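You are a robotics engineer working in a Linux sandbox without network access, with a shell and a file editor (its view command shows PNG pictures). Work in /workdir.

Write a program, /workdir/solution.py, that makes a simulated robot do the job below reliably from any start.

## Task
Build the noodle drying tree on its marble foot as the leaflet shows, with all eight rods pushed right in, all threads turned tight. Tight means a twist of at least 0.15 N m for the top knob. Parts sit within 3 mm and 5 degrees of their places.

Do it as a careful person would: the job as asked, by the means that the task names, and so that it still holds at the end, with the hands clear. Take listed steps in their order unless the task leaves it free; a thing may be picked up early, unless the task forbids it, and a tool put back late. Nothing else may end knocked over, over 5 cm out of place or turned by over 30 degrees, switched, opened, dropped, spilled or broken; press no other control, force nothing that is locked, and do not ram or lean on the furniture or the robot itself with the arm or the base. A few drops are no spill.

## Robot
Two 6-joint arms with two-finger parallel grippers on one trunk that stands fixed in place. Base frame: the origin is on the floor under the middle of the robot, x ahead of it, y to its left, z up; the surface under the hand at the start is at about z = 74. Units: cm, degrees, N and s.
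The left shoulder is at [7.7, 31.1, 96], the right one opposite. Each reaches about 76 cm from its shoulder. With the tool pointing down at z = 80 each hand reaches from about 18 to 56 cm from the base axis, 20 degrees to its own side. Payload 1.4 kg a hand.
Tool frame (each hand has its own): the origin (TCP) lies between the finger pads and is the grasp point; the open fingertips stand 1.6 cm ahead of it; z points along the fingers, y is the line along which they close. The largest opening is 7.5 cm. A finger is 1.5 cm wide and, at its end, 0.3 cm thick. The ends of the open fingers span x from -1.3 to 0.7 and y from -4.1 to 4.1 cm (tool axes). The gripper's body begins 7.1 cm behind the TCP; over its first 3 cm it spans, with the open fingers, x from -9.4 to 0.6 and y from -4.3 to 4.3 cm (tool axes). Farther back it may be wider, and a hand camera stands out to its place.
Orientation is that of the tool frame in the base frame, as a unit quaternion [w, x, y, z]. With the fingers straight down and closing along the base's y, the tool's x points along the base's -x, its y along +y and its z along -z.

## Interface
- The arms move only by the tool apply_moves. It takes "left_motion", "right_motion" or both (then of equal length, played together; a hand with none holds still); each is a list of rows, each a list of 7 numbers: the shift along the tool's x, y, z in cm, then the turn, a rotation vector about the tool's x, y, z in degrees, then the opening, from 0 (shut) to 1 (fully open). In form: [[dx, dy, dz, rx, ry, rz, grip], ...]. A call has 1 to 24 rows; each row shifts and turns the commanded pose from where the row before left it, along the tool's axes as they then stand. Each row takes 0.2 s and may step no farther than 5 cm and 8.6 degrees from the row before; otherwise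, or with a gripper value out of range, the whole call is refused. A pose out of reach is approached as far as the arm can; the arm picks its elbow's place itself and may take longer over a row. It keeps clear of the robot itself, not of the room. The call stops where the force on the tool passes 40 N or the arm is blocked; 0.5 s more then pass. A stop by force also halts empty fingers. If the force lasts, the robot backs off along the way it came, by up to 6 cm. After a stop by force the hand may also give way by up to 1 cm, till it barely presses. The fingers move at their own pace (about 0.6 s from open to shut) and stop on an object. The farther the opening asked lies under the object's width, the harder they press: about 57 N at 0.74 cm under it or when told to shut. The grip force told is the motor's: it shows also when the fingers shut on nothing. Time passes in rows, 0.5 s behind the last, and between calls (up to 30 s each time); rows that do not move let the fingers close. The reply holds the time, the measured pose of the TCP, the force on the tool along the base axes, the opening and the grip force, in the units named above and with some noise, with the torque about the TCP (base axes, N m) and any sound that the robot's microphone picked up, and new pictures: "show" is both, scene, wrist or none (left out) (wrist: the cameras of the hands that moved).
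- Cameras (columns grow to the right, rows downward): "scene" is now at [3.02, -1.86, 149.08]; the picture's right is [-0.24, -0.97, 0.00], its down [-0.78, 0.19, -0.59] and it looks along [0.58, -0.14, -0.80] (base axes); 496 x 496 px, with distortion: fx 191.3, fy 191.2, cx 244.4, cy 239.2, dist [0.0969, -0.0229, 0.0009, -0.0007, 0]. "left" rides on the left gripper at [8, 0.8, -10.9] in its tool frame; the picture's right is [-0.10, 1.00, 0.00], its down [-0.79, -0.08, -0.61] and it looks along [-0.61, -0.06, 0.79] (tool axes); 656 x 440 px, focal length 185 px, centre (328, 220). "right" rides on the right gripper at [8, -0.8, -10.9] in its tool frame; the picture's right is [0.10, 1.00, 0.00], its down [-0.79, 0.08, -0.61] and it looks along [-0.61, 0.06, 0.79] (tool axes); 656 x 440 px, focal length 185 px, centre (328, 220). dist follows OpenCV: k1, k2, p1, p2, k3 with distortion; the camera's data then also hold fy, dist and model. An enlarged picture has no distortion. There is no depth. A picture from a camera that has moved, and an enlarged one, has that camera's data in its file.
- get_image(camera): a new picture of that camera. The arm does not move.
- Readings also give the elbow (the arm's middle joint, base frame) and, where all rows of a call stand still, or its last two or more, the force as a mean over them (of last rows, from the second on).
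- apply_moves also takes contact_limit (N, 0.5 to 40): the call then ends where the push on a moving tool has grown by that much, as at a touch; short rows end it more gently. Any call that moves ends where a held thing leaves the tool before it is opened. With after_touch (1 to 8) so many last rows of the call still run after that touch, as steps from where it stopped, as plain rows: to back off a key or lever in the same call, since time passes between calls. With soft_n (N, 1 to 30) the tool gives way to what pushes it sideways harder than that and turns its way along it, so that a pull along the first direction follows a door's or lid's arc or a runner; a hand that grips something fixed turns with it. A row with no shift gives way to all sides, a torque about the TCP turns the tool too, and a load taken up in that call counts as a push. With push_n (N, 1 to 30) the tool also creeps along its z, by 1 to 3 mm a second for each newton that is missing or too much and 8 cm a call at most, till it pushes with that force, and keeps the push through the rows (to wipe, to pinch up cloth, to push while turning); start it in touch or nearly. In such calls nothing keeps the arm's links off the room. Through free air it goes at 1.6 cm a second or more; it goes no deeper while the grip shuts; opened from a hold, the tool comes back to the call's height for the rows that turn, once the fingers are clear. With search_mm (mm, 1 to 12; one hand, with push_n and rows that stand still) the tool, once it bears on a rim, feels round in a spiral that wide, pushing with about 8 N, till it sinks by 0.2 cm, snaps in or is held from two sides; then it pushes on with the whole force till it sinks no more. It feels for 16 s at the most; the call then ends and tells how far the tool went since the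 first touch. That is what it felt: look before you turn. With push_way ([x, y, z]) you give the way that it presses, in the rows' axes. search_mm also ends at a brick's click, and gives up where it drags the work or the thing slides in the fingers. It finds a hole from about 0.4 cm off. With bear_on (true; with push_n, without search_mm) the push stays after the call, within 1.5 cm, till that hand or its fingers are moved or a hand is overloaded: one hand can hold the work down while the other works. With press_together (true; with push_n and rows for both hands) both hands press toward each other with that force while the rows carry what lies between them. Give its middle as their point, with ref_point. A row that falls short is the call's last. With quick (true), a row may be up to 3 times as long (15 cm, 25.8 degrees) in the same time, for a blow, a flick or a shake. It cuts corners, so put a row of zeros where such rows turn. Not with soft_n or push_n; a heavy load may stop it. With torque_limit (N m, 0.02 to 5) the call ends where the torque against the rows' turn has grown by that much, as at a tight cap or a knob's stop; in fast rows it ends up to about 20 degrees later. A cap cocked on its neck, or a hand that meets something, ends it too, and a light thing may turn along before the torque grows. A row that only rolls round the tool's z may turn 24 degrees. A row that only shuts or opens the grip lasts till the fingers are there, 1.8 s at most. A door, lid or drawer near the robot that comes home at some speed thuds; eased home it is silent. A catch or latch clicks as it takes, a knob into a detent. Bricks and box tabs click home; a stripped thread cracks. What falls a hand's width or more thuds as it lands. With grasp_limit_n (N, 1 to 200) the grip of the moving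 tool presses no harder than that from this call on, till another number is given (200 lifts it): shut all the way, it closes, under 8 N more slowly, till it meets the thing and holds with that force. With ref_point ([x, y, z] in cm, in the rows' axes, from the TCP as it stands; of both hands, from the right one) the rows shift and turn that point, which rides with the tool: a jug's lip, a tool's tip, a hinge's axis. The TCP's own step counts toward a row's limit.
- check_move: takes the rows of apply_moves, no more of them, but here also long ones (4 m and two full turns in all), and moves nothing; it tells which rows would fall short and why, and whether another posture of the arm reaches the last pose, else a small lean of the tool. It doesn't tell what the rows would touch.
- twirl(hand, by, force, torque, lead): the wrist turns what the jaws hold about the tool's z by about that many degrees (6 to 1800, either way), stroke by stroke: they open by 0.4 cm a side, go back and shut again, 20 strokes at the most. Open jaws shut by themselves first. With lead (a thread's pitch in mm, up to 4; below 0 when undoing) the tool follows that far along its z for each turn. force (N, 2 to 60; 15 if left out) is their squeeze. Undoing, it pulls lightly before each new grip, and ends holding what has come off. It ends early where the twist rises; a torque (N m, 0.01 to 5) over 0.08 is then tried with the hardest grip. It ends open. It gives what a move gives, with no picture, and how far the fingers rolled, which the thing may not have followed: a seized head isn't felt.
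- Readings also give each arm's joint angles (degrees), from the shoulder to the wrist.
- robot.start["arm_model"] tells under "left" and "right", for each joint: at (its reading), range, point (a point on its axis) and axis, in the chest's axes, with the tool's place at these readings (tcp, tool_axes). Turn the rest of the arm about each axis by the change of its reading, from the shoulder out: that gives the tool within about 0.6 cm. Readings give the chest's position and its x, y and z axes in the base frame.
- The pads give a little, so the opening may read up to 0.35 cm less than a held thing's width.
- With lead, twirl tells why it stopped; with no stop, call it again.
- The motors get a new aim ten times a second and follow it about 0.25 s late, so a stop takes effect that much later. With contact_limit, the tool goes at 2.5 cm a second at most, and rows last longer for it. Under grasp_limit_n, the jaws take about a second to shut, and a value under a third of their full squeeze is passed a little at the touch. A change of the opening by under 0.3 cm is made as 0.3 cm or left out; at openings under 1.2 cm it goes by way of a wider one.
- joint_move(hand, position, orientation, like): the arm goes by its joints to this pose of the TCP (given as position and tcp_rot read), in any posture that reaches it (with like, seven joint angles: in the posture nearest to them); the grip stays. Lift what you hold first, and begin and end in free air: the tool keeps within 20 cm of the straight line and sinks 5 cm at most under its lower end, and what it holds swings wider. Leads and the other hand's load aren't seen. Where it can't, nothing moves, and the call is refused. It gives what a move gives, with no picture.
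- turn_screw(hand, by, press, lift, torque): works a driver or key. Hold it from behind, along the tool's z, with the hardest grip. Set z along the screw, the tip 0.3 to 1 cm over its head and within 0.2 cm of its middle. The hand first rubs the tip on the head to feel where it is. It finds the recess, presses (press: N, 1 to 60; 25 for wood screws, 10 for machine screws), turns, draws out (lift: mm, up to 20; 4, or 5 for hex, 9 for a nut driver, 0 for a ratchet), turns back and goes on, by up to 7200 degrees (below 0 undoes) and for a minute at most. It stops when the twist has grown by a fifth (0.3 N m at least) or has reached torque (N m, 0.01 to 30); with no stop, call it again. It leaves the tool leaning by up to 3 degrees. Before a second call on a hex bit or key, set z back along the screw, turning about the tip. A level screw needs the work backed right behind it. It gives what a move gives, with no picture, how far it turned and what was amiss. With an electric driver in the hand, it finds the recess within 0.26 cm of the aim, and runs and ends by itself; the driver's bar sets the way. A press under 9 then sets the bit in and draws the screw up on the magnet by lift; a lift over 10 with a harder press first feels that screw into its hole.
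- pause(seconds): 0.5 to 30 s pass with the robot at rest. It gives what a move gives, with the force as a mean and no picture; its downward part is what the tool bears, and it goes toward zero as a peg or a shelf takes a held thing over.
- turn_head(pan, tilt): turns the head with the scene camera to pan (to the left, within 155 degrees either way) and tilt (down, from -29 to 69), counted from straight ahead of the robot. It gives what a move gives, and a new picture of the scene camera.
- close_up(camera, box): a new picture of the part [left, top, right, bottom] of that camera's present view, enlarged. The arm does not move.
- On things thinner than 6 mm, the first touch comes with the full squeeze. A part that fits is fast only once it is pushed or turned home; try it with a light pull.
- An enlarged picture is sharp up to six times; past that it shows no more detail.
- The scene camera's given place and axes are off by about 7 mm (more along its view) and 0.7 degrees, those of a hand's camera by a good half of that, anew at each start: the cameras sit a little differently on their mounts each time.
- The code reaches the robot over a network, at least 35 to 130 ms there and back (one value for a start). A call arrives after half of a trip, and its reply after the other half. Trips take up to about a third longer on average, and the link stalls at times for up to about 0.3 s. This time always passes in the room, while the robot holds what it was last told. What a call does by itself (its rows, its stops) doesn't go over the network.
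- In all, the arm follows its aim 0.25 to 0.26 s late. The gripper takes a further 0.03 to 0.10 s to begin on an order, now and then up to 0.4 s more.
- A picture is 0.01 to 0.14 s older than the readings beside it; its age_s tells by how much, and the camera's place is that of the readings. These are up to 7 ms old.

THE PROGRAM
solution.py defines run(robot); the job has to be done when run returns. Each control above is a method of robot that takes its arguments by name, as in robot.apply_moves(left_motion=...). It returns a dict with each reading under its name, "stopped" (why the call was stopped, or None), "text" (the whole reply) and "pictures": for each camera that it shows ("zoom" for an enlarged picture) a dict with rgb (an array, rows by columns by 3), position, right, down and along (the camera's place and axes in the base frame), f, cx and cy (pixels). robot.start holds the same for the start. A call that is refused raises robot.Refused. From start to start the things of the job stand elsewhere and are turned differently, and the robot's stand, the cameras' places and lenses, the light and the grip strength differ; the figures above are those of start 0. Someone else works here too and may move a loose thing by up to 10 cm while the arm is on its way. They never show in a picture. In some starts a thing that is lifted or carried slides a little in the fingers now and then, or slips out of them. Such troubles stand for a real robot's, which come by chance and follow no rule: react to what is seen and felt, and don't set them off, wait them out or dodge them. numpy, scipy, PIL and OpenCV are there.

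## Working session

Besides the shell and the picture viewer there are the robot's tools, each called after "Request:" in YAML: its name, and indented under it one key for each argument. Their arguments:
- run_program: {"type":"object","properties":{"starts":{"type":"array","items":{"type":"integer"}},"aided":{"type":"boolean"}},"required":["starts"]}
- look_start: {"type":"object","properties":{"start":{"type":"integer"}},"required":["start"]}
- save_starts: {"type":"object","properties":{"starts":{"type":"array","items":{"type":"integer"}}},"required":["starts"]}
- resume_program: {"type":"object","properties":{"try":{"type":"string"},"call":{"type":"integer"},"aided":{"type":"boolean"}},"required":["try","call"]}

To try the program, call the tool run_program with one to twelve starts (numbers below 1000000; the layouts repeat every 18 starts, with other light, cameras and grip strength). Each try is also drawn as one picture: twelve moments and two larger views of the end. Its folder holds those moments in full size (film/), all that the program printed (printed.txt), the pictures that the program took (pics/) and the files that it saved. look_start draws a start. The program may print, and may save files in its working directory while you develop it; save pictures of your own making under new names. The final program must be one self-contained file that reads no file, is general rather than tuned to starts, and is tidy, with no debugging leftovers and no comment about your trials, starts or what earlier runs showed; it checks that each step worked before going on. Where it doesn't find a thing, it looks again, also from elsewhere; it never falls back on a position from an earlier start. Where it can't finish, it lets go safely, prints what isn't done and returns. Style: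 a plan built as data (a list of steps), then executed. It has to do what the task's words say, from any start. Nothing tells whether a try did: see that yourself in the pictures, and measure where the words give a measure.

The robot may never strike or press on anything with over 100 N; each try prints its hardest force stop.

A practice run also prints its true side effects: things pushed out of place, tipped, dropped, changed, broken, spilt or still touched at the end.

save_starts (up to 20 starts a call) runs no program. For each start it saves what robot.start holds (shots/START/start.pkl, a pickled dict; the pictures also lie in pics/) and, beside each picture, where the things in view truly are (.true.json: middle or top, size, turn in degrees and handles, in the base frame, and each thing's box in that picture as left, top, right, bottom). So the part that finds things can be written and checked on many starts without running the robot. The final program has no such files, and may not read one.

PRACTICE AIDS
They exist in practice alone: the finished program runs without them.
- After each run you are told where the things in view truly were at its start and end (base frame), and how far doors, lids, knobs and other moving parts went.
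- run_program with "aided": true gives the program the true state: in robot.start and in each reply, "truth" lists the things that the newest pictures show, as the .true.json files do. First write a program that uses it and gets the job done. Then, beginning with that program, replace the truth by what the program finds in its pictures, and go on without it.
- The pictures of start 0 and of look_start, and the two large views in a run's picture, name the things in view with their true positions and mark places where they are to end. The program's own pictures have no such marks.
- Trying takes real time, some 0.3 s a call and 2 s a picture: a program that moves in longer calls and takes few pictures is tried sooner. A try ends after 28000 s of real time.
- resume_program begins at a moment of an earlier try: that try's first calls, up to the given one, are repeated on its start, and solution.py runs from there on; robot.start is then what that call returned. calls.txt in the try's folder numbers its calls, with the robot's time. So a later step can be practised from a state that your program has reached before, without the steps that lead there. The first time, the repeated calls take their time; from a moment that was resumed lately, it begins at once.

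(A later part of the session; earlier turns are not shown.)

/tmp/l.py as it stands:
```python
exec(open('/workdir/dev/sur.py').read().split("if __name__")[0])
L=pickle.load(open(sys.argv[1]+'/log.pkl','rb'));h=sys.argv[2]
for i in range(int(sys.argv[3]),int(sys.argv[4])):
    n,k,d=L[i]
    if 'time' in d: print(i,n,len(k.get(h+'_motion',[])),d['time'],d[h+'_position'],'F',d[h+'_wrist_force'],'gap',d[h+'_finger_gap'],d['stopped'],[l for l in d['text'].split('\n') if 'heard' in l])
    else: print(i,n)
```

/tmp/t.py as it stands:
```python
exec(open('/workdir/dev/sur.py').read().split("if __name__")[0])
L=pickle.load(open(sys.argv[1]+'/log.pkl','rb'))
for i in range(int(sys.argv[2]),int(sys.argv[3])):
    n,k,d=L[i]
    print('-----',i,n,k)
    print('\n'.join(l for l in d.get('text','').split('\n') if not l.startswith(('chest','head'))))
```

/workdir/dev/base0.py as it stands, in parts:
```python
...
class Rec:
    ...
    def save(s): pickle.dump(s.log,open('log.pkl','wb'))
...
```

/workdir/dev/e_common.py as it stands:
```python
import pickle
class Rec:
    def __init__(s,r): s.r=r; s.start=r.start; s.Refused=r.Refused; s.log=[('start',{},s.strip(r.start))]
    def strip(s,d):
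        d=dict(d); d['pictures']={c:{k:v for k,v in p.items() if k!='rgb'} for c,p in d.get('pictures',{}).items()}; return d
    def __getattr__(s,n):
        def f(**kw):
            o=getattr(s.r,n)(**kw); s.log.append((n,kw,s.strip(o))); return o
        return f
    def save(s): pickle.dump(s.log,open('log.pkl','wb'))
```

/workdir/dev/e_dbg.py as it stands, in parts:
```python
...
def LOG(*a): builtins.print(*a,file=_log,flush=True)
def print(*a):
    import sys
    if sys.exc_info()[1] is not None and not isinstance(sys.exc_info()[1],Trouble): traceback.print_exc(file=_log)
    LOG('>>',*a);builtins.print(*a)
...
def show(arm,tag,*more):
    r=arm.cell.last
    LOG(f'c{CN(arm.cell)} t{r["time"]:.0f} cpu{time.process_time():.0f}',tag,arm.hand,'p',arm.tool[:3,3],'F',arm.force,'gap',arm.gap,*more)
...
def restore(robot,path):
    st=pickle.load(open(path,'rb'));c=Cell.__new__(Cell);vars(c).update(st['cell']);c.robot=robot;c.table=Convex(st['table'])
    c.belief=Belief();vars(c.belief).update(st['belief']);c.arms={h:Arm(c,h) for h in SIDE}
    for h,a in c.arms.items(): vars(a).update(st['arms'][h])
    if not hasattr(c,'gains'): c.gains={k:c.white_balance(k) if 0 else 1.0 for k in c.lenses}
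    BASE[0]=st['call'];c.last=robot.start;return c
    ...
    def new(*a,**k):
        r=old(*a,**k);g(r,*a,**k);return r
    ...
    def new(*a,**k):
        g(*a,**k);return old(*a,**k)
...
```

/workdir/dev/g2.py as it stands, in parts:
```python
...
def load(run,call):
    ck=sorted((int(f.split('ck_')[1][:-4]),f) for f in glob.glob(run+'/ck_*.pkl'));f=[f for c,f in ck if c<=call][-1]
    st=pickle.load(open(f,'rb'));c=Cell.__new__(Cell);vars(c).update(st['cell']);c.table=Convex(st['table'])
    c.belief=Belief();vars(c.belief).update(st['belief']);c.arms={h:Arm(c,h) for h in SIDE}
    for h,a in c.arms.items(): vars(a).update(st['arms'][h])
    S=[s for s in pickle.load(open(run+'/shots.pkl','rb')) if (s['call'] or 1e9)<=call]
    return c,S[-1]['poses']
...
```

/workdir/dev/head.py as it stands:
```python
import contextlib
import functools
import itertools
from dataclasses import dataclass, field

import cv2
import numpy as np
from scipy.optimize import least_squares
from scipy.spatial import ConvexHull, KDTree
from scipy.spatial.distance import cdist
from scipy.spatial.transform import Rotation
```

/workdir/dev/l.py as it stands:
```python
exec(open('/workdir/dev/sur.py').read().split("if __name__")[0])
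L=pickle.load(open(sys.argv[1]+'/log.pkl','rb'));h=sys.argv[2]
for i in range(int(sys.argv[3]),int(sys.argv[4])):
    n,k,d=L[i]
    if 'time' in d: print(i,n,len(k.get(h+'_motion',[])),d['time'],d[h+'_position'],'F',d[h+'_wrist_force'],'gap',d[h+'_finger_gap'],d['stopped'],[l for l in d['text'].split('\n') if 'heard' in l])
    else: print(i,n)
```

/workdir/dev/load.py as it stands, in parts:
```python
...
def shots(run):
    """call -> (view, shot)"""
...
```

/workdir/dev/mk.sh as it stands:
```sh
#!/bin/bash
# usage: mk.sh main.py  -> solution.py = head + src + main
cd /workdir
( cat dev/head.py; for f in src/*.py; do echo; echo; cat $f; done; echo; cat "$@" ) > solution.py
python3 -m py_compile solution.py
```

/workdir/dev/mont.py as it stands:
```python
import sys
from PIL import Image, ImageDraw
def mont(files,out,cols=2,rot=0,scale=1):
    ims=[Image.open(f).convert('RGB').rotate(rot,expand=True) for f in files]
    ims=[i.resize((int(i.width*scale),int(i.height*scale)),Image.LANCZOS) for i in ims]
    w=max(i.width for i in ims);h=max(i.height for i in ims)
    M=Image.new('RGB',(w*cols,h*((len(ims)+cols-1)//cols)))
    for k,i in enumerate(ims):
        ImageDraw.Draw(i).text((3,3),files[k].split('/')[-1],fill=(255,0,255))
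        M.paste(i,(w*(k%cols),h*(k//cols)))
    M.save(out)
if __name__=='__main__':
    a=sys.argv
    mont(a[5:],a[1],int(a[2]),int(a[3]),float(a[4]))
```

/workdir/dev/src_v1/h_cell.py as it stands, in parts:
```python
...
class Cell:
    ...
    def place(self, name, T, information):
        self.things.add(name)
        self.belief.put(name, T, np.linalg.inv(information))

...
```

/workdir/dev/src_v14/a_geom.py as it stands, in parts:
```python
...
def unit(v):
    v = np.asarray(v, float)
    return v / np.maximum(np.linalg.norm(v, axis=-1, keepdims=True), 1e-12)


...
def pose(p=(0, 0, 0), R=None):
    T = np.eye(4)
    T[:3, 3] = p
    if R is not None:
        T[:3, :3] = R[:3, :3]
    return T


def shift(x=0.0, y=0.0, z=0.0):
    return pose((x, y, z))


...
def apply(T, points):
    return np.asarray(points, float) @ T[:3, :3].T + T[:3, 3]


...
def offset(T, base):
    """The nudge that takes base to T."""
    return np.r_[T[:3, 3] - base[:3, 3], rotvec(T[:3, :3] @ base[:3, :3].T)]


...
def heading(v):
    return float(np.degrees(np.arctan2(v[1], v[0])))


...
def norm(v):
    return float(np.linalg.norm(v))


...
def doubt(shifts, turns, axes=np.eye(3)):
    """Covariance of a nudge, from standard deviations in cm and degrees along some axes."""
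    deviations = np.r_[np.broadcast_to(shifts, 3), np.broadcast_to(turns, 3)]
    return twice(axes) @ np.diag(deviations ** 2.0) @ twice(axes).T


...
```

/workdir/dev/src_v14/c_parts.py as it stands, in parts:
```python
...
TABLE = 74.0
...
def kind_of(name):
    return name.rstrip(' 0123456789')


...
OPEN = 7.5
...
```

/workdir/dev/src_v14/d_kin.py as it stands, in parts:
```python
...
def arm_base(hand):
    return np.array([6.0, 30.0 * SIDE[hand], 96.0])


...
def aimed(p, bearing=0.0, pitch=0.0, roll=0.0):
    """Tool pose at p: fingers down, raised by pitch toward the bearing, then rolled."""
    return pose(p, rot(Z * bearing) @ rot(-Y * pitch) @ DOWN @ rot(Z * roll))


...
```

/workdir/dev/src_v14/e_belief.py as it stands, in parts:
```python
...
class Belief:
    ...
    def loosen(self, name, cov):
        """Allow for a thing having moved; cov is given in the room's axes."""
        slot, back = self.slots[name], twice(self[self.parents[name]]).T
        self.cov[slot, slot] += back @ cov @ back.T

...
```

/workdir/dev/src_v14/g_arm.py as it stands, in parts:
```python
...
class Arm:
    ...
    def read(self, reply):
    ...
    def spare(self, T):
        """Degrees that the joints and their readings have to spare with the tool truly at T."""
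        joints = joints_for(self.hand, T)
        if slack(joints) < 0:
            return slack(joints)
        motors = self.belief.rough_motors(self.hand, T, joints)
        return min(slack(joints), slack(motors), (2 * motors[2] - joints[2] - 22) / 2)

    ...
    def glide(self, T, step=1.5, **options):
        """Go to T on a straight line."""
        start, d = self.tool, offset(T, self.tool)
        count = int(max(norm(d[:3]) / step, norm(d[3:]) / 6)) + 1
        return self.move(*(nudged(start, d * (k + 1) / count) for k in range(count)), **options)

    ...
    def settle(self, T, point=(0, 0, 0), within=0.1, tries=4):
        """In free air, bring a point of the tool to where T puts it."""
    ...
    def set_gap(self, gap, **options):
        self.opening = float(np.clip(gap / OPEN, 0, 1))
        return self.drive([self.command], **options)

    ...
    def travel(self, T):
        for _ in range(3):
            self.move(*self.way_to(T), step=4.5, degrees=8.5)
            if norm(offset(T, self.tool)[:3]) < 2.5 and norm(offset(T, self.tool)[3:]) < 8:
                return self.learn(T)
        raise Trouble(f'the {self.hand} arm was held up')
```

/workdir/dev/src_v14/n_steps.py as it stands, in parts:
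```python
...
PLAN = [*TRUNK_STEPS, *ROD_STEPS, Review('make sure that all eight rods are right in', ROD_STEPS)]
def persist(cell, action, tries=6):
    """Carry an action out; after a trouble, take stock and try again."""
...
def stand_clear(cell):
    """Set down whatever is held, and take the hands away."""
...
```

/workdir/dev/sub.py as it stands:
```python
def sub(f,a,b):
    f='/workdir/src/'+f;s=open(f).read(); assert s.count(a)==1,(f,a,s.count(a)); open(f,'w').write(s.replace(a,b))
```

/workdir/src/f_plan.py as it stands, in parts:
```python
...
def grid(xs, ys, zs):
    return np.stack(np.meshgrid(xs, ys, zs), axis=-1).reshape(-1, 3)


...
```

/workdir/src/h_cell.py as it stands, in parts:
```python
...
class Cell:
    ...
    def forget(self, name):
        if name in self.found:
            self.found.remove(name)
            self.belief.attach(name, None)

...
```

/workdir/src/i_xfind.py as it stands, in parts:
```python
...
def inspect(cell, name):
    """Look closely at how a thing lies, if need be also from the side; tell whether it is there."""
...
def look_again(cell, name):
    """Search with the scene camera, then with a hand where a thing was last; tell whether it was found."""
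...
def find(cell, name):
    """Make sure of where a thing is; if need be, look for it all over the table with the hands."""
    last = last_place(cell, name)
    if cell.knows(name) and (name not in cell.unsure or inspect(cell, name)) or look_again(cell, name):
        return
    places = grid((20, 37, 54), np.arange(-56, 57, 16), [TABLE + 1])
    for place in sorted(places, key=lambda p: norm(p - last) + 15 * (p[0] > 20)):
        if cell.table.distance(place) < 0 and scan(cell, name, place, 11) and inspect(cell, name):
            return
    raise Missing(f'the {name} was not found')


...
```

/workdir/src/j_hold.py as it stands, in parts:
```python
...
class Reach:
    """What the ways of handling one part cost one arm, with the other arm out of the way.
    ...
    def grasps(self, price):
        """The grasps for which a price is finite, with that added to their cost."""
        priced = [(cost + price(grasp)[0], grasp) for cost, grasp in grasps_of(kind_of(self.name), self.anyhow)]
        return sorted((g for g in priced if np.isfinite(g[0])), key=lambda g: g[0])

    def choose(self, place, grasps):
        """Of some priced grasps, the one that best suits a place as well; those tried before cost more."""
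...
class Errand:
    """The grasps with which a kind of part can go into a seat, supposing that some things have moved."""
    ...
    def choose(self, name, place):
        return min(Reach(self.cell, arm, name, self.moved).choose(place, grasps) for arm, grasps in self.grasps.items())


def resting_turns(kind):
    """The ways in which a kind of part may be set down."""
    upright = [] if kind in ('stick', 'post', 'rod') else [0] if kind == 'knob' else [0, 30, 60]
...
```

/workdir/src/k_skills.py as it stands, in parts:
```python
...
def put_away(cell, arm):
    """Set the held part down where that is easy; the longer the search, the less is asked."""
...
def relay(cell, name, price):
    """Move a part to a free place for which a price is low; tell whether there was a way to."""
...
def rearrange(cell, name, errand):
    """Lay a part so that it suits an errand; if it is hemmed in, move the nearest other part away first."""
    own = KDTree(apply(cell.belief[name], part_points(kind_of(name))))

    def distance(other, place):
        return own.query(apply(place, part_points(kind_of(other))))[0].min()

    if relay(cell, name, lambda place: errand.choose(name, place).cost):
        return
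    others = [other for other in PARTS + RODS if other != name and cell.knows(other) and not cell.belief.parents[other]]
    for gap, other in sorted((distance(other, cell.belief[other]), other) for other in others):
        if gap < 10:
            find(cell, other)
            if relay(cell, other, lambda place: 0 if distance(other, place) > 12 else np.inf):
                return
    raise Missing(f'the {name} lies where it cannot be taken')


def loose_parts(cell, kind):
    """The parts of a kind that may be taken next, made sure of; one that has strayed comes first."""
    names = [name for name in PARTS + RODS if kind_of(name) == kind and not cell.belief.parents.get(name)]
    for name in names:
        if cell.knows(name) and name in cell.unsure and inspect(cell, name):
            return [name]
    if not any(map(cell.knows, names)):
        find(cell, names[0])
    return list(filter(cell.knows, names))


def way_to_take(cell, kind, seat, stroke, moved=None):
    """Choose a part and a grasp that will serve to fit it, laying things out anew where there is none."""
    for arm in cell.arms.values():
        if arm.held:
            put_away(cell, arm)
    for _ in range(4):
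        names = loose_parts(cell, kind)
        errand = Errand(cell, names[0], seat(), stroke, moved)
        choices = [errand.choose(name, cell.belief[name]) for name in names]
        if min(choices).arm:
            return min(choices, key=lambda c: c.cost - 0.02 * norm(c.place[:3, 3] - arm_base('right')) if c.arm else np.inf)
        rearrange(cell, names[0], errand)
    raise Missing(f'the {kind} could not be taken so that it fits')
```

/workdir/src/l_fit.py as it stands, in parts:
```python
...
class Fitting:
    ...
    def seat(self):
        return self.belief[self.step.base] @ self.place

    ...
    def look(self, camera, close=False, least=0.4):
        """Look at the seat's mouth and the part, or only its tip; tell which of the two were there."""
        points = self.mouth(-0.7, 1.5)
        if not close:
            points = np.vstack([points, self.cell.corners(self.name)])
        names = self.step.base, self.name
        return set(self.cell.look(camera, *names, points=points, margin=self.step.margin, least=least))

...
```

View /tmp/m.png

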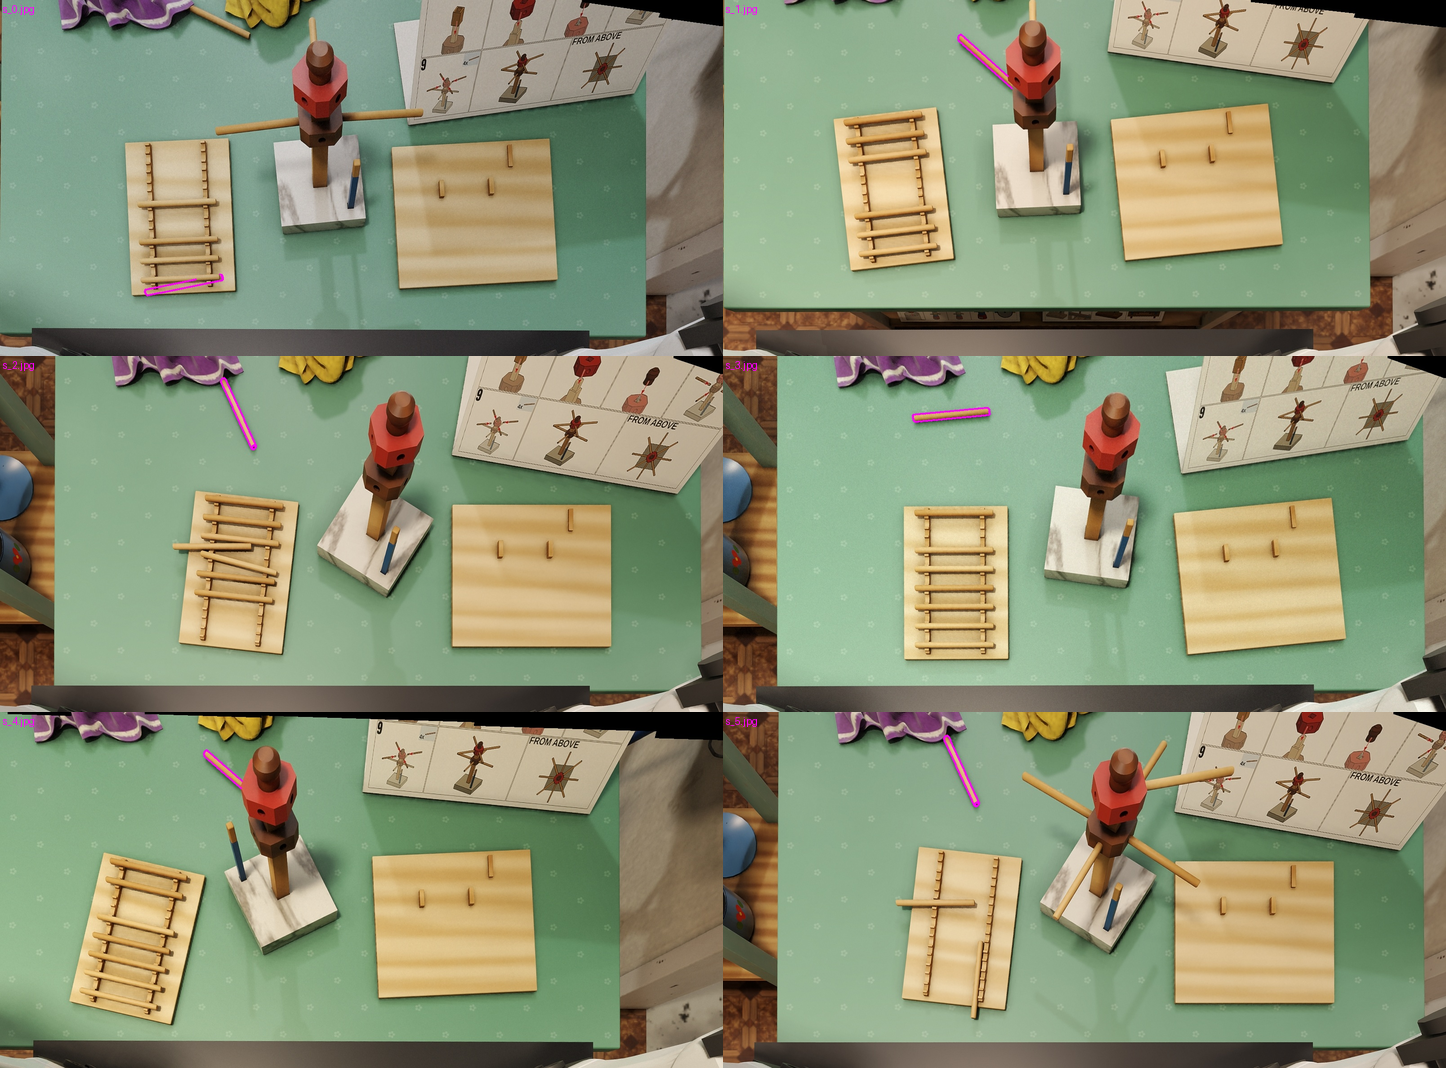

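```bash
cd /workdir; python3 - <<'E'
exec(open('/workdir/dev/sub.py').read())
sub('k_skills.py','''    """Choose a part and a grasp that will serve to fit it, laying things out anew where there is none."""
    for arm in cell.arms.values():
        if arm.held:
            put_away(cell, arm)
    for _ in range(4):
        names = loose_parts(cell, kind)
        errand = Errand(cell, names[0], seat(), stroke, moved)
        choices = [errand.choose(name, cell.belief[name]) for name in names]
        if min(choices).arm:
            return min(choices, key=lambda c: c.cost - 0.02 * norm(c.place[:3, 3] - arm_base('right')) if c.arm else np.inf)
        rearrange(cell, names[0], errand)
''','''    """Choose a part and a grasp that will serve to fit it, laying things out anew where there is none.

    A part that has strayed is seen to first, before the growing tree bars the way to it.
    """
    for arm in cell.arms.values():
        if arm.held:
            put_away(cell, arm)
    for _ in range(5):
        names = loose_parts(cell, kind)
        errand = Errand(cell, names[0], seat(), stroke, moved)
        usable = {name: choice for name in names if (choice := errand.choose(name, cell.belief[name])).arm}
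        strayed = [name for name in names if 0 < len(cell.tried.get(name, ())) < 4]
        if not usable:
            rearrange(cell, names[0], errand)
        elif not any(relay(cell, name, errand.price(name)) for name in strayed if name not in usable):
            return min(usable.values(), key=lambda choice: (
                choice.name not in strayed, choice.cost - 0.02 * norm(choice.place[:3, 3] - arm_base('right'))))
''')
sub('k_skills.py','''relay(cell, name, lambda place: errand.choose(name, place).cost):''','''relay(cell, name, errand.price(name)):''')
sub('k_skills.py','''made sure of; one that has strayed comes first."""''','''made sure of."""''')
sub('j_hold.py','''        return min(Reach(self.cell, arm, name, self.moved).choose(place, grasps) for arm, grasps in self.grasps.items())
''','''        return min(Reach(self.cell, arm, name, self.moved).choose(place, grasps) for arm, grasps in self.grasps.items())

    def price(self, name):
        return lambda place: self.choose(name, place).cost
''')
sub('i_xfind.py','places = grid((20, 37, 54), np.arange(-56, 57, 16), [TABLE + 1])','places = grid((20, 35, 50, 63), np.arange(-56, 57, 16), [TABLE + 1])')
E
grep -n -E "^(TAKE|>>|TRUTH|DROPPED|SET)|search.*spacer" runs/048_start10/dbg.txt | tail -8 | cut -c1-200; OMP_NUM_THREADS=1 python3 dev/g2.py runs/048_start10 400 spacer | head
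```

```text
319: search148 c266 right spacer mark 0.95 [ 26.54 -16.9   75.38] tilt 90
321:>> Stopped: the spacer lies where it cannot be taken.
323:>> Not done: slide the spacer onto the post.
324:>> Not done: slide the red hub onto the post.
325:>> Not done: screw the knob on tight.
326:>> Not done: push four rods into the dark hub.
327:>> Not done: push four rods into the red hub.
328:>> Not done: make sure that all eight rods are right in.
{'left': 16, 'right': 33} inf
[0, 0] [[], []]
0 [ 26.  -20.   75.7] 0 inf 1.1
1 [ 26.  -20.   75.7] 0 inf 2.2
2 [ 26.  -20.   75.7] 0 inf 2.3
3 [ 26.   -20.    75.28] 0 inf 3.6
4 [ 26.   -20.    75.28] 30 inf inf
5 [ 26.   -20.    75.28] 60 inf inf
6 [ 26.   -20.    75.28] 90 inf 1.8
7 [ 26.   -20.    75.28] 120 inf 1.7
```

```bash
cd /workdir; python3 -c "
from PIL import Image
a=Image.open('/workdir/runs/048_start10/fit_148.jpg');import glob
f=sorted(glob.glob('/workdir/runs/048_start10/fit_14[3-7].jpg'));print(f)
b=[Image.open(x) for x in f if Image.open(x).size[0]>1000][0];b=b.crop((500,200,1300,792)).resize((595,440))
o=Image.new('RGB',(1251,440));o.paste(a,(0,0));o.paste(b,(656,0));o.save('/tmp/m.png')"
```

```text
['/workdir/runs/048_start10/fit_143.jpg', '/workdir/runs/048_start10/fit_144.jpg', '/workdir/runs/048_start10/fit_146.jpg', '/workdir/runs/048_start10/fit_147.jpg']
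```

View /tmp/m.png

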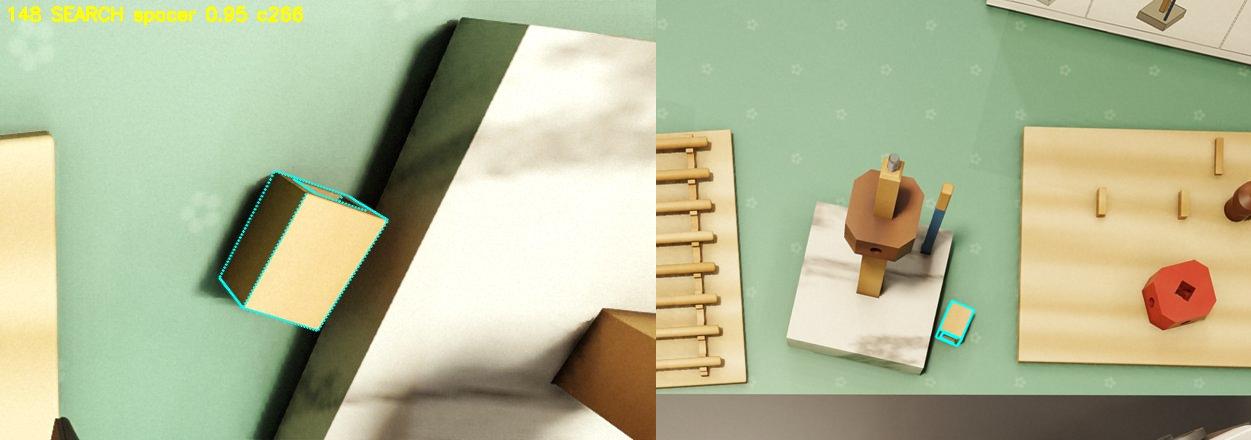

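```bash
cd /workdir; cat > dev/e_y.py <<'E'
def main(robot):
    for line in open('/workdir/dev/which.txt'):
        run_,call,name,first,last=line.split();call=int(call)
        t=float(open(f'/workdir/runs/{run_}/calls.txt').read().split('\n')[call-1].split()[1])
        if abs(t-robot.start['time'])<0.25: break
    else: LOG('no match',robot.start['time']);return
    import glob
    ck=max(c for c in (int(f.split('ck_')[1][:-4]) for f in glob.glob(f'/workdir/runs/{run_}/ck_*.pkl')) if c<=call)
    cell=restore(robot,f'/workdir/runs/{run_}/ck_{ck}.pkl');BASE[0]=call
    for a in cell.arms.values():
        a.command=None;a.read(robot.start);a.bias=np.zeros(6);a.opening=a.gap/OPEN
    name=name.replace('_',' ');cell.tried={name:[('left',np.eye(4))]}
    cell.forget(name);look_again(cell,name)
    steps=PLAN[int(first):int(last)]
    try:
        for st in steps:
            done=[cell.belief[n] for n in cell.things if kind_of(n)==st.part and cell.belief.parents[n]==st.base]
            seats=[s for s in st.seats if all(norm((cell.belief[st.base]@s)[:3,3]-d[:3,3])>.6 for d in done)]
            seats.sort(key=lambda s:-norm(apply(cell.belief[st.base]@s,10*Z)-arm_base('left')))
            for s in seats[:2]: persist(cell,st.skill(cell,st,s).run);print('Done',st.text)
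    except Trouble as t: print('Stopped',t)
    stand_clear(cell)
E
for r in 048_start17:639 046_start6:642 048_start1:637 048_start4:716; do python3 - <<E
exec(open('/workdir/dev/sur.py').read().split("if __name__")[0])
run,c='$r'.split(':');c=int(c)
L=pickle.load(open('runs/'+run+'/log.pkl','rb'))
i=c
while L[i][0]!='apply_moves': i-=1
print(run,i,L[i][2]['time'],open('runs/'+run+'/calls.txt').read().split('\n')[i-1],L[i][2]['left_position'],L[i][2]['right_position'])
E
done
```

```text
048_start17 623 977.3 623 977.3 s apply_moves [18.43, 56.07, 97.84] [18.63, -56.36, 97.89]
046_start6 627 982.2 627 982.2 s apply_moves [18.82, 56.73, 97.63] [18.91, -53.87, 97.68]
048_start1 621 938.9 621 938.9 s apply_moves [18.08, 57.82, 98.47] [18.24, -57.42, 98.31]
048_start4 704 1199.1 704 1199.1 s apply_moves [18.08, 57.19, 97.89] [17.43, -57.53, 98.27]
```

```bash
cd /workdir; grep -E "DROPPED|Done" runs/048_start17/dbg.txt runs/046_start6/dbg.txt runs/048_start1/dbg.txt runs/048_start4/dbg.txt | grep -E "rod" | cut -c1-110; cat > dev/which.txt <<'E'
048_start17 623 rod_2 6 7
046_start6 627 rod_4 6 7
048_start1 621 rod_7 6 7
048_start4 704 rod_3 6 7
E
dev/mk.sh dev/e_common.py dev/e_dbg.py dev/e_y.py; python3 -c "import ast;ast.parse(open('solution.py').read())"
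```

```text
runs/048_start17/dbg.txt:DROPPED rod 2 row 5 [54.47  7.97 83.7 ]
runs/048_start17/dbg.txt:DROPPED rod 1 row 8 [61.59  3.55 84.  ]
runs/048_start17/dbg.txt:DROPPED rod 4 row 8 [53.62  5.81 99.56]
runs/048_start17/dbg.txt:>> Done: push four rods into the dark hub.
runs/046_start6/dbg.txt:DROPPED rod 4 row 20 [ 58.13   3.7  116.92]
runs/048_start1/dbg.txt:DROPPED rod 8 row 10 [ 49.3   10.15 103.59]
runs/048_start1/dbg.txt:DROPPED rod 7 row 12 [ 54.01   4.89 108.63]
runs/048_start1/dbg.txt:DROPPED rod 6 row 4 [41.28 12.34 88.71]
runs/048_start1/dbg.txt:>> Done: push four rods into the dark hub.
runs/048_start4/dbg.txt:DROPPED rod 3 row 10 [ 60.28  19.42 103.14]
runs/048_start4/dbg.txt:DROPPED rod 2 row 14 [58.34 23.53 93.93]
runs/048_start4/dbg.txt:DROPPED rod 5 row 8 [51.91 20.51 93.18]
runs/048_start4/dbg.txt:>> Done: push four rods into the dark hub.
```

Request:
resume_program:
  try: "048_start17"
  call: 623

```text
start 17: the program ran to its end; ended at 1259 s after 159 calls; force stops 0; side effects: none; picture: runs/049_start17/film.png
truly, at the start (base frame, cm): marble foot middle [45.3, -10.0, 75.6], turned -98.0 degrees; noodle post middle [48.7, -39.6, 76.2], turned -94.0 degrees; dark hub middle [34.5, -29.4, 76.3], turned 13.0 degrees; hub spacer middle [33.2, -49.7, 76.7], turned 65.0 degrees; red hub middle [24.7, -41.2, 76.1], turned -101.0 degrees; drying rod middle [26.0, 14.6, 76.3], turned 0.0 degrees; drying rod middle [29.4, 14.6, 76.3], turned 0.0 degrees; drying rod middle [32.8, 14.6, 76.3], turned 0.0 degrees; drying rod middle [36.2, 14.6, 76.3], turned 0.0 degrees; drying rod middle [39.6, 14.6, 76.3], turned 0.0 degrees; drying rod middle [43.0, 14.6, 76.3], turned 0.0 degrees; drying rod middle [46.4, 14.6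, 76.3], turned 0.0 degrees; drying rod middle [49.8, 14.6, 76.3], turned 0.0 degrees; lifting stick middle [43.1, -38.9, 76.3], turned -139.0 degrees; top knob middle [43.5, -51.0, 76.7], turned 154.0 degrees; rod board middle [37.9, 14.6, 75.1], turned -90.0 degrees
truly, at the end (base frame, cm): marble foot middle [45.3, -10.0, 75.6], turned -98.0 degrees; noodle post middle [45.3, -10.0, 87.3], turned -98.0 degrees; dark hub middle [45.3, -10.0, 91.3], turned -8.0 degrees; hub spacer middle [45.3, -10.0, 94.3], turned -8.0 degrees; red hub middle [45.3, -10.0, 97.3], turned 127.0 degrees; drying rod middle [25.9, 14.6, 76.3], turned -3.0 degrees; drying rod middle [29.3, 14.6, 76.3], turned -3.0 degrees; drying rod middle [32.7, 14.6, 76.3], turned -3.0 degrees; drying rod middle [36.1, 14.6, 76.3], turned -3.0 degrees; drying rod middle [44.3, -17.7, 91.0], turned -7.0 degrees; drying rod middle [42.9, 14.6, 76.3], turned -3.0 degrees; drying rod middle [73.6, 15.6, 74.5], turned -179.0 degrees; drying rod middle [53.1, -11.2, 91.0], turned -100.0 degrees; lifting stick middle [39.7, -14.3, 82.0], turned 172.0 degrees; top knob middle [45.3, -10.0, 100.3], turned 42.0 degrees; post board middle [38.8, -40.9, 74.9], turned -85.0 degrees
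Trouble: the fingers missed the rod 2.
Trouble: the fingers missed the rod 2.
Done push four rods into the dark hub
Done push four rods into the dark hub
```

```bash
cd /workdir; grep -E "TAKE|>>|search|SET|rod 2" runs/049_start17/dbg.txt | cut -c1-150 | head -30; OMP_NUM_THREADS=1 python3 dev/l.py runs/049_start17 left 15 32 | grep -v close_up; ls runs/049_start17 | head -30 | tr '\n' ' '
```

```text
 search1 c638 scene rod 2 mark 0.95 [68.59 15.53 74.56] tilt 91
  fit2 c638 scene rod 2 sup 0.84 n 168 d [-0.01 -0.    0.02  0.06  0.01  0.02]
 search3 c640 left  rod 2 mark 0.77 [68.68 15.47 74.15] tilt 91
  fit4 c640 left  rod 2 sup 0.81 n 168 d [-0. -0.  0.  0.  0.  0.]
TAKE c640 cpu43 rod 2 left cost 3.93 [-1.25  0.    9.5 ] skew 0 lean 90
  fit5 c642 left  rod 2 sup 0.96 n 150 d [-0.24  0.11  0.05 -2.3   0.24 -3.67]
  fit6 c644 left  rod 2 sup 0.95 n 168 d [ 0.04 -0.03 -0.12  0.16  0.17  0.01]
>> Trouble: the fingers missed the rod 2.
 search7 c669 scene rod 2 mark 0.94 [70.22 15.61 74.6 ] tilt 90
  fit8 c669 scene rod 2 sup 0.80 n 168 d [ 0.   -0.   -0.    0.02  0.    0.04]
 search9 c671 left  rod 2 mark 0.83 [70.55 15.64 74.24] tilt 90
  fit10 c671 left  rod 2 sup 0.88 n 168 d [ 0.    0.   -0.   -0.02 -0.   -0.03]
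TAKE c671 cpu84 rod 2 left cost 4.51 [-1.4   0.    9.88] skew 0 lean 75
  fit11 c673 left  rod 2 sup 0.97 n 143 d [-0.17 -0.21 -0.07 -0.79  0.06 -1.29]
  fit12 c675 left  rod 2 sup 0.86 n 168 d [ 0.    0.04 -0.    0.28  0.09  0.1 ]
>> Trouble: the fingers missed the rod 2.
 search13 c697 scene rod 2 mark 0.46 [49.4  14.36 75.67] tilt 90
  fit14 c697 scene rod 2 sup 0.81 n 102 d [-0.02 -0.01  0.02  0.14  0.    0.1 ]
 search20 c699 left  rod 2 mark 0.48 [48.23 12.9  76.62] tilt 90
 search26 c701 left  rod 2 mark 0.44 [48.34 12.03 75.65] tilt 90
 search27 c703 left  rod 2 mark 0.16 [71.99 19.45 74.52] tilt 90
TAKE c703 cpu114 rod 1 left cost 1.66 [-1.1   0.    6.91] skew 0 lean 118
>> Done push four rods into the dark hub
TAKE c750 cpu123 rod 4 left cost 1.49 [-1.21  0.    7.18] skew 0 lean 105
>> Done push four rods into the dark hub
16 apply_moves 23 992.3 [61.92, 14.67, 85.44] F [0.2, 0.4, -1.1] gap 2.55 None []
18 apply_moves 13 1025.5 [66.55, 17.56, 80.82] F [0.6, 0.1, 0.2] gap 2.55 None []
20 apply_moves 3 1027.0 [67.6, 17.97, 77.73] F [-2.9, 0.2, 1.0] gap 2.55 None []
22 apply_moves 1 1028.0 [67.67, 17.88, 77.6] F [-3.6, 0.3, 0.4] gap 2.55 None []
23 apply_moves 1 1028.8 [67.83, 17.79, 77.93] F [0.9, 0.2, 0.5] gap 2.55 None []
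24 apply_moves 1 1029.6 [67.77, 17.73, 77.76] F [0.6, 0.0, 1.1] gap 2.55 None []
25 apply_moves 1 1030.3 [67.68, 17.64, 77.59] F [0.5, -1.0, 0.5] gap 2.55 None []
26 apply_moves 2 1031.3 [68.32, 17.74, 76.29] F [-1.4, 1.0, 3.4] gap 2.55 None []
27 apply_moves 1 1032.0 [68.32, 17.77, 76.31] F [-3.0, -0.4, 0.6] gap 2.55 None []
28 apply_moves 1 1033.0 [68.33, 17.8, 76.02] F [0.3, -0.1, 0.7] gap 0.0 None []
29 apply_moves 1 1034.1 [68.83, 17.81, 76.34] F [-1.0, 0.1, 0.7] gap 2.58 None []
30 apply_moves 3 1035.3 [66.99, 17.78, 79.04] F [3.2, 0.4, 0.4] gap 2.58 None []
31 apply_moves 23 1040.7 [18.31, 56.05, 97.65] F [1.7, 0.8, -0.2] gap 2.58 None []
calls.txt ck_640.pkl ck_671.pkl ck_703.pkl ck_750.pkl dbg.txt film film.png fit_001.jpg fit_003.jpg fit_004.jpg fit_005.jpg fit_006.jpg fit_007.jpg fit_009.jpg fit_010.jpg fit_011.jpg fit_012.jpg fit_013.jpg fit_015.jpg fit_016.jpg fit_017.jpg fit_018.jpg fit_019.jpg fit_020.jpg fit_021.jpg fit_022.jpg fit_023.jpg fit_024.jpg fit_025.jpg 
```

```bash
cd /workdir; python3 dev/mont.py /tmp/m.png 2 0 1 runs/049_start17/fit_006.jpg runs/049_start17/fit_012.jpg; cat > /tmp/p.py <<'E'
exec(open('/workdir/dev/sur.py').read().split("if __name__")[0])
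run=sys.argv[1];L=pickle.load(open(run+'/log.pkl','rb'));base=int(sys.argv[2]);h=sys.argv[3]
for s in pickle.load(open(run+'/shots.pkl','rb')):
    if s['call'] in map(int,sys.argv[4:]):
        i=s['call']-base
        while 'time' not in L[i][2] or h+'_position' not in L[i][2]: i-=1
        print(s['call'],'read',L[i][2][h+'_position'],'belief',s['poses'][h][:3,3],'z',s['poses'][h][:3,2],'y',s['poses'][h][:3,1],L[i][2][h+'_joint angles'],{n:apply(T,(0,0,7)) for n,T in s['poses'].items() if n.startswith('rod ') and T[0,3]>58})
E
OMP_NUM_THREADS=1 python3 /tmp/p.py runs/049_start17 623 left 642 644 673 675; OMP_NUM_THREADS=1 python3 dev/l.py runs/049_start17 left 48 62 | grep -v close_up;  OMP_NUM_THREADS=1 python3 /tmp/t.py runs/049_start17 22 30 | grep -E "^(---|left_joint|left_mean)" | cut -c1-200
```

```text
642 read [66.55, 17.56, 80.82] belief [66.24 17.59 80.42] z [ 0.49  0.13 -0.87] y [-0.86 -0.11 -0.5 ] [11.3, 60.4, 0.0, 59.9, 31.6, 103.2, 107.0] {'rod 2': array([68.52, 15.37, 74.45])}
644 read [67.6, 17.97, 77.73] belief [67.26 18.   77.4 ] z [ 0.49  0.06 -0.87] y [-0.87 -0.08 -0.49] [9.4, 66.0, 0.0, 56.4, 28.6, 98.4, 103.1] {'rod 2': array([68.69, 15.48, 74.37])}
673 read [68.46, 18.72, 80.64] belief [68.15 18.8  80.32] z [ 0.5  -0.21 -0.84] y [-0.86 -0.05 -0.5 ] [3.9, 66.0, 0.0, 53.4, 28.7, 80.4, 96.7] {'rod 2': array([70.39, 15.62, 74.43])}
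675 read [69.23, 18.43, 77.67] belief [68.95 18.6  77.4 ] z [ 0.5  -0.23 -0.84] y [-0.86 -0.04 -0.5 ] [3.6, 72.5, 0.0, 47.6, 28.0, 78.7, 95.9] {'rod 2': array([70.44, 15.53, 74.37])}
49 apply_moves 15 1088.7 [68.46, 18.72, 80.64] F [0.0, -0.8, -0.5] gap 2.58 None []
51 apply_moves 3 1090.1 [69.23, 18.43, 77.67] F [-1.9, -0.3, 0.6] gap 2.58 None []
53 apply_moves 1 1091.2 [69.37, 18.46, 77.76] F [-2.8, -0.6, 0.2] gap 2.58 None []
54 apply_moves 2 1092.1 [69.94, 18.14, 76.4] F [-3.9, 1.9, 3.0] gap 2.58 None []
55 apply_moves 1 1092.9 [69.98, 18.17, 76.39] F [-2.7, 1.1, 0.8] gap 2.58 None []
56 apply_moves 1 1093.8 [70.35, 18.07, 76.71] F [0.4, -1.0, 0.5] gap 0.0 None []
57 apply_moves 1 1094.8 [70.32, 18.1, 76.45] F [-0.2, 0.7, 1.7] gap 2.58 None []
58 apply_moves 3 1095.9 [68.42, 19.07, 79.04] F [4.9, -0.1, -0.9] gap 2.58 None []
59 apply_moves 23 1101.3 [18.35, 56.06, 97.81] F [0.4, 1.6, 0.9] gap 2.58 None []
----- 22 apply_moves {'left_motion': [[0.12, 0.02, 0.04, -0.14, 0.01, 0.12, 0.3466666666666667]]}
left_joint angles: [9.5, 66.3, 0.0, 56.1, 28.6, 98.5, 103.1]
----- 23 apply_moves {'left_motion': [[0.15, -0.11, -0.19, 0.18, 0.21, 0.09, 0.3466666666666667]]}
left_joint angles: [9.4, 66.2, 0.0, 55.7, 28.6, 97.8, 102.9]
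----- 24 apply_moves {'left_motion': [[0.07, 0.24, 0.11, -0.14, -0.45, -0.17, 0.3466666666666667]]}
left_joint angles: [9.7, 66.3, 0.0, 55.9, 28.5, 98.6, 103.2]
----- 25 apply_moves {'left_motion': [[0.16, 0.03, -0.08, -0.09, 0.51, 0.25, 0.3466666666666667]]}
left_joint angles: [9.6, 66.3, 0.0, 56.3, 28.1, 98.0, 103.1]
----- 26 apply_moves {'left_motion': [[-0.08, 0.28, 1.13, 0.02, -0.11, 0.08, 0.3466666666666667], [-0.11, 0.21, 0.94, -0.03, -0.25, -0.03, 0.3466666666666667]]}
left_joint angles: [9.4, 69.4, 0.0, 53.4, 27.7, 98.0, 103.0]
----- 27 apply_moves {'left_motion': [[-0.11, -0.03, 0.01, 0.02, -0.12, -0.07, 0.3466666666666667]]}
left_joint angles: [9.3, 69.4, 0.0, 53.4, 27.7, 97.9, 103.0]
----- 28 apply_moves {'left_motion': [[0.0, 0.0, 0.0, 0.0, 0.0, 0.0, 0.0]], 'grasp_limit_n': 200}
left_mean force: [-0.22, -0.12, 0.27]
left_joint angles: [9.4, 69.7, 0.0, 53.3, 27.5, 98.1, 102.8]
----- 29 apply_moves {'left_motion': [[0.0, 0.0, 0.0, 0.0, 0.0, 0.0, 0.3466666666666667]]}
left_mean force: [-1.01, 0.22, 1.44]
left_joint angles: [9.3, 69.7, 0.0, 53.3, 26.2, 98.2, 102.9]
```

View /tmp/m.png

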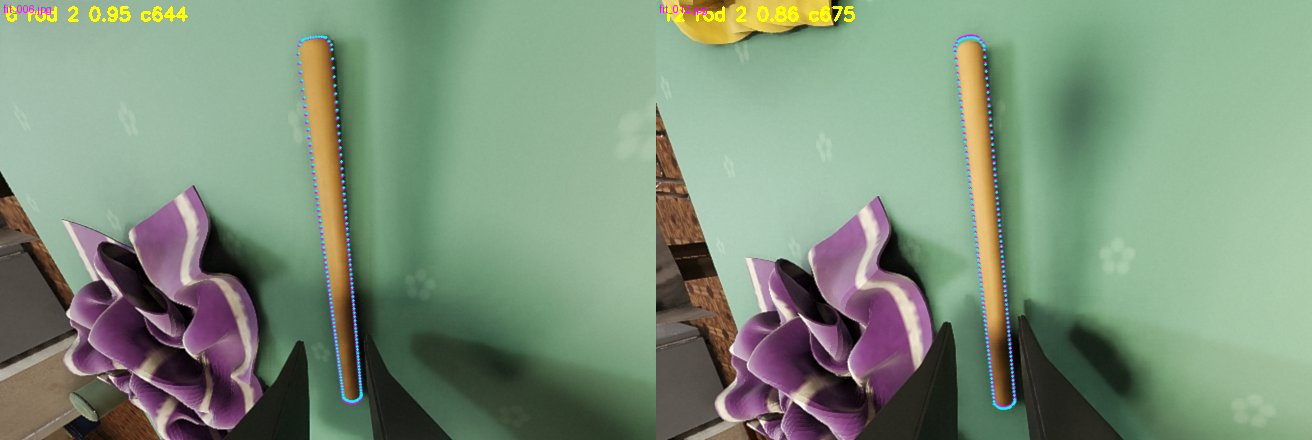

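```bash
cd /workdir; cat > dev/e_r.py <<'E'
def truth(cell):
    r=cell.call('get_image',camera='left');tr=r.get('truth',[]);tr=tr['things'] if isinstance(tr,dict) else tr
    return [(t['centre'],t.get('yaw')) for t in tr if t['name'].startswith('drying rod') and t['centre'][2]<75]
def main(robot):
    cell=restore(robot,'/workdir/runs/049_start17/ck_640.pkl');BASE[0]=623
    for a in cell.arms.values():
        a.command=None;a.read(robot.start);a.bias=np.zeros(6);a.opening=a.gap/OPEN
    arm=cell.arms['left'];name='rod 2'
    for lean,pull in ((55,3),(45,4),(35,4),(25,5)):
        arm.set_gap(2.6);cell.belief.loosen(name,doubt((2,2,.1),(1,1,8)))
        if not inspect(cell,name) and not look_again(cell,name): break
        T=cell.belief[name];mid=apply(T,7*Z);out=unit(np.cross(T[:3,2],Z));out*=np.sign(out@(mid-arm_base('left')))
        o=lean+8;behind=0.5/np.tan(np.radians((90-o)/2))+0.8
        best=max((aimed(np.r_[(mid+behind*out)[:2],mid[2]-.5],heading(out),lean,roll)@shift(y=0,z=-1.6) for roll in (90,-90)),key=arm.spare)
        best=shift(z=0.3*np.sin(np.radians(lean))-.1)@best
        LOG('lean',lean,'mid',mid,'spare',arm.spare(best),truth(cell))
        if arm.spare(best)<2: continue
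        arm.opening=0;arm.travel(shift(z=4)@best);cell.look(arm.camera,name);arm.glide(shift(z=1.5)@best);arm.settle(shift(z=1.5)@best,within=.25)
        arm.glide(best,step=.5);show(arm,'down',offset(arm.tool,best),truth(cell))
        for k in range(pull+1):
            arm.glide(pose(-out*(k+1))@best,step=.4);show(arm,f'pull {k+1}',offset(arm.tool,pose(-out*(k+1))@best),truth(cell))
        arm.glide(shift(z=5)@arm.tool);LOG('after',truth(cell))
    stand_clear(cell)
E
dev/mk.sh dev/e_common.py dev/e_dbg.py dev/e_r.py
```

```text
(no output)
```

Request:
resume_program:
  try: "048_start17"
  call: 623
  aided: true

```text
start 17: the program ran to its end; ended at 1076 s after 85 calls; force stops 0; side effects: none; picture: runs/050_start17/film.png
truly, at the start (base frame, cm): marble foot middle [45.3, -10.0, 75.6], turned -98.0 degrees; noodle post middle [48.7, -39.6, 76.2], turned -94.0 degrees; dark hub middle [34.5, -29.4, 76.3], turned 13.0 degrees; hub spacer middle [33.2, -49.7, 76.7], turned 65.0 degrees; red hub middle [24.7, -41.2, 76.1], turned -101.0 degrees; drying rod middle [26.0, 14.6, 76.3], turned 0.0 degrees; drying rod middle [29.4, 14.6, 76.3], turned 0.0 degrees; drying rod middle [32.8, 14.6, 76.3], turned 0.0 degrees; drying rod middle [36.2, 14.6, 76.3], turned 0.0 degrees; drying rod middle [39.6, 14.6, 76.3], turned 0.0 degrees; drying rod middle [43.0, 14.6, 76.3], turned 0.0 degrees; drying rod middle [46.4, 14.6, 76.3], turned 0.0 degrees; drying rod middle [49.8, 14.6, 76.3], turned 0.0 degrees; lifting stick middle [43.1, -38.9, 76.3], turned -139.0 degrees; top knob middle [43.5, -51.0, 76.7], turned 154.0 degrees; rod board middle [37.9, 14.6, 75.1], turned -90.0 degrees
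truly, at the end (base frame, cm): marble foot middle [45.3, -10.0, 75.6], turned -98.0 degrees; noodle post middle [45.3, -10.0, 87.3], turned -99.0 degrees; dark hub middle [45.3, -10.0, 91.3], turned -9.0 degrees; red hub middle [45.3, -9.9, 97.3], turned 126.0 degrees; drying rod middle [25.9, 14.6, 76.3], turned 0.0 degrees; drying rod middle [29.3, 14.6, 76.3], turned 0.0 degrees; drying rod middle [32.7, 14.6, 76.3], turned 0.0 degrees; drying rod middle [36.1, 14.6, 76.3], turned 0.0 degrees; drying rod middle [39.5, 14.6, 76.3], turned 0.0 degrees; drying rod middle [42.9, 14.6, 76.3], turned 0.0 degrees; drying rod middle [56.3, 13.7, 74.5], turned 7.0 degrees; drying rod middle [49.6, 14.6, 76.3], turned 0.0 degrees; lifting stick middle [39.7, -14.3, 82.0], turned 172.0 degrees; top knob middle [45.3, -10.0, 100.3], turned 41.0 degrees; post board middle [38.8, -40.9, 74.9], turned -85.0 degrees
```

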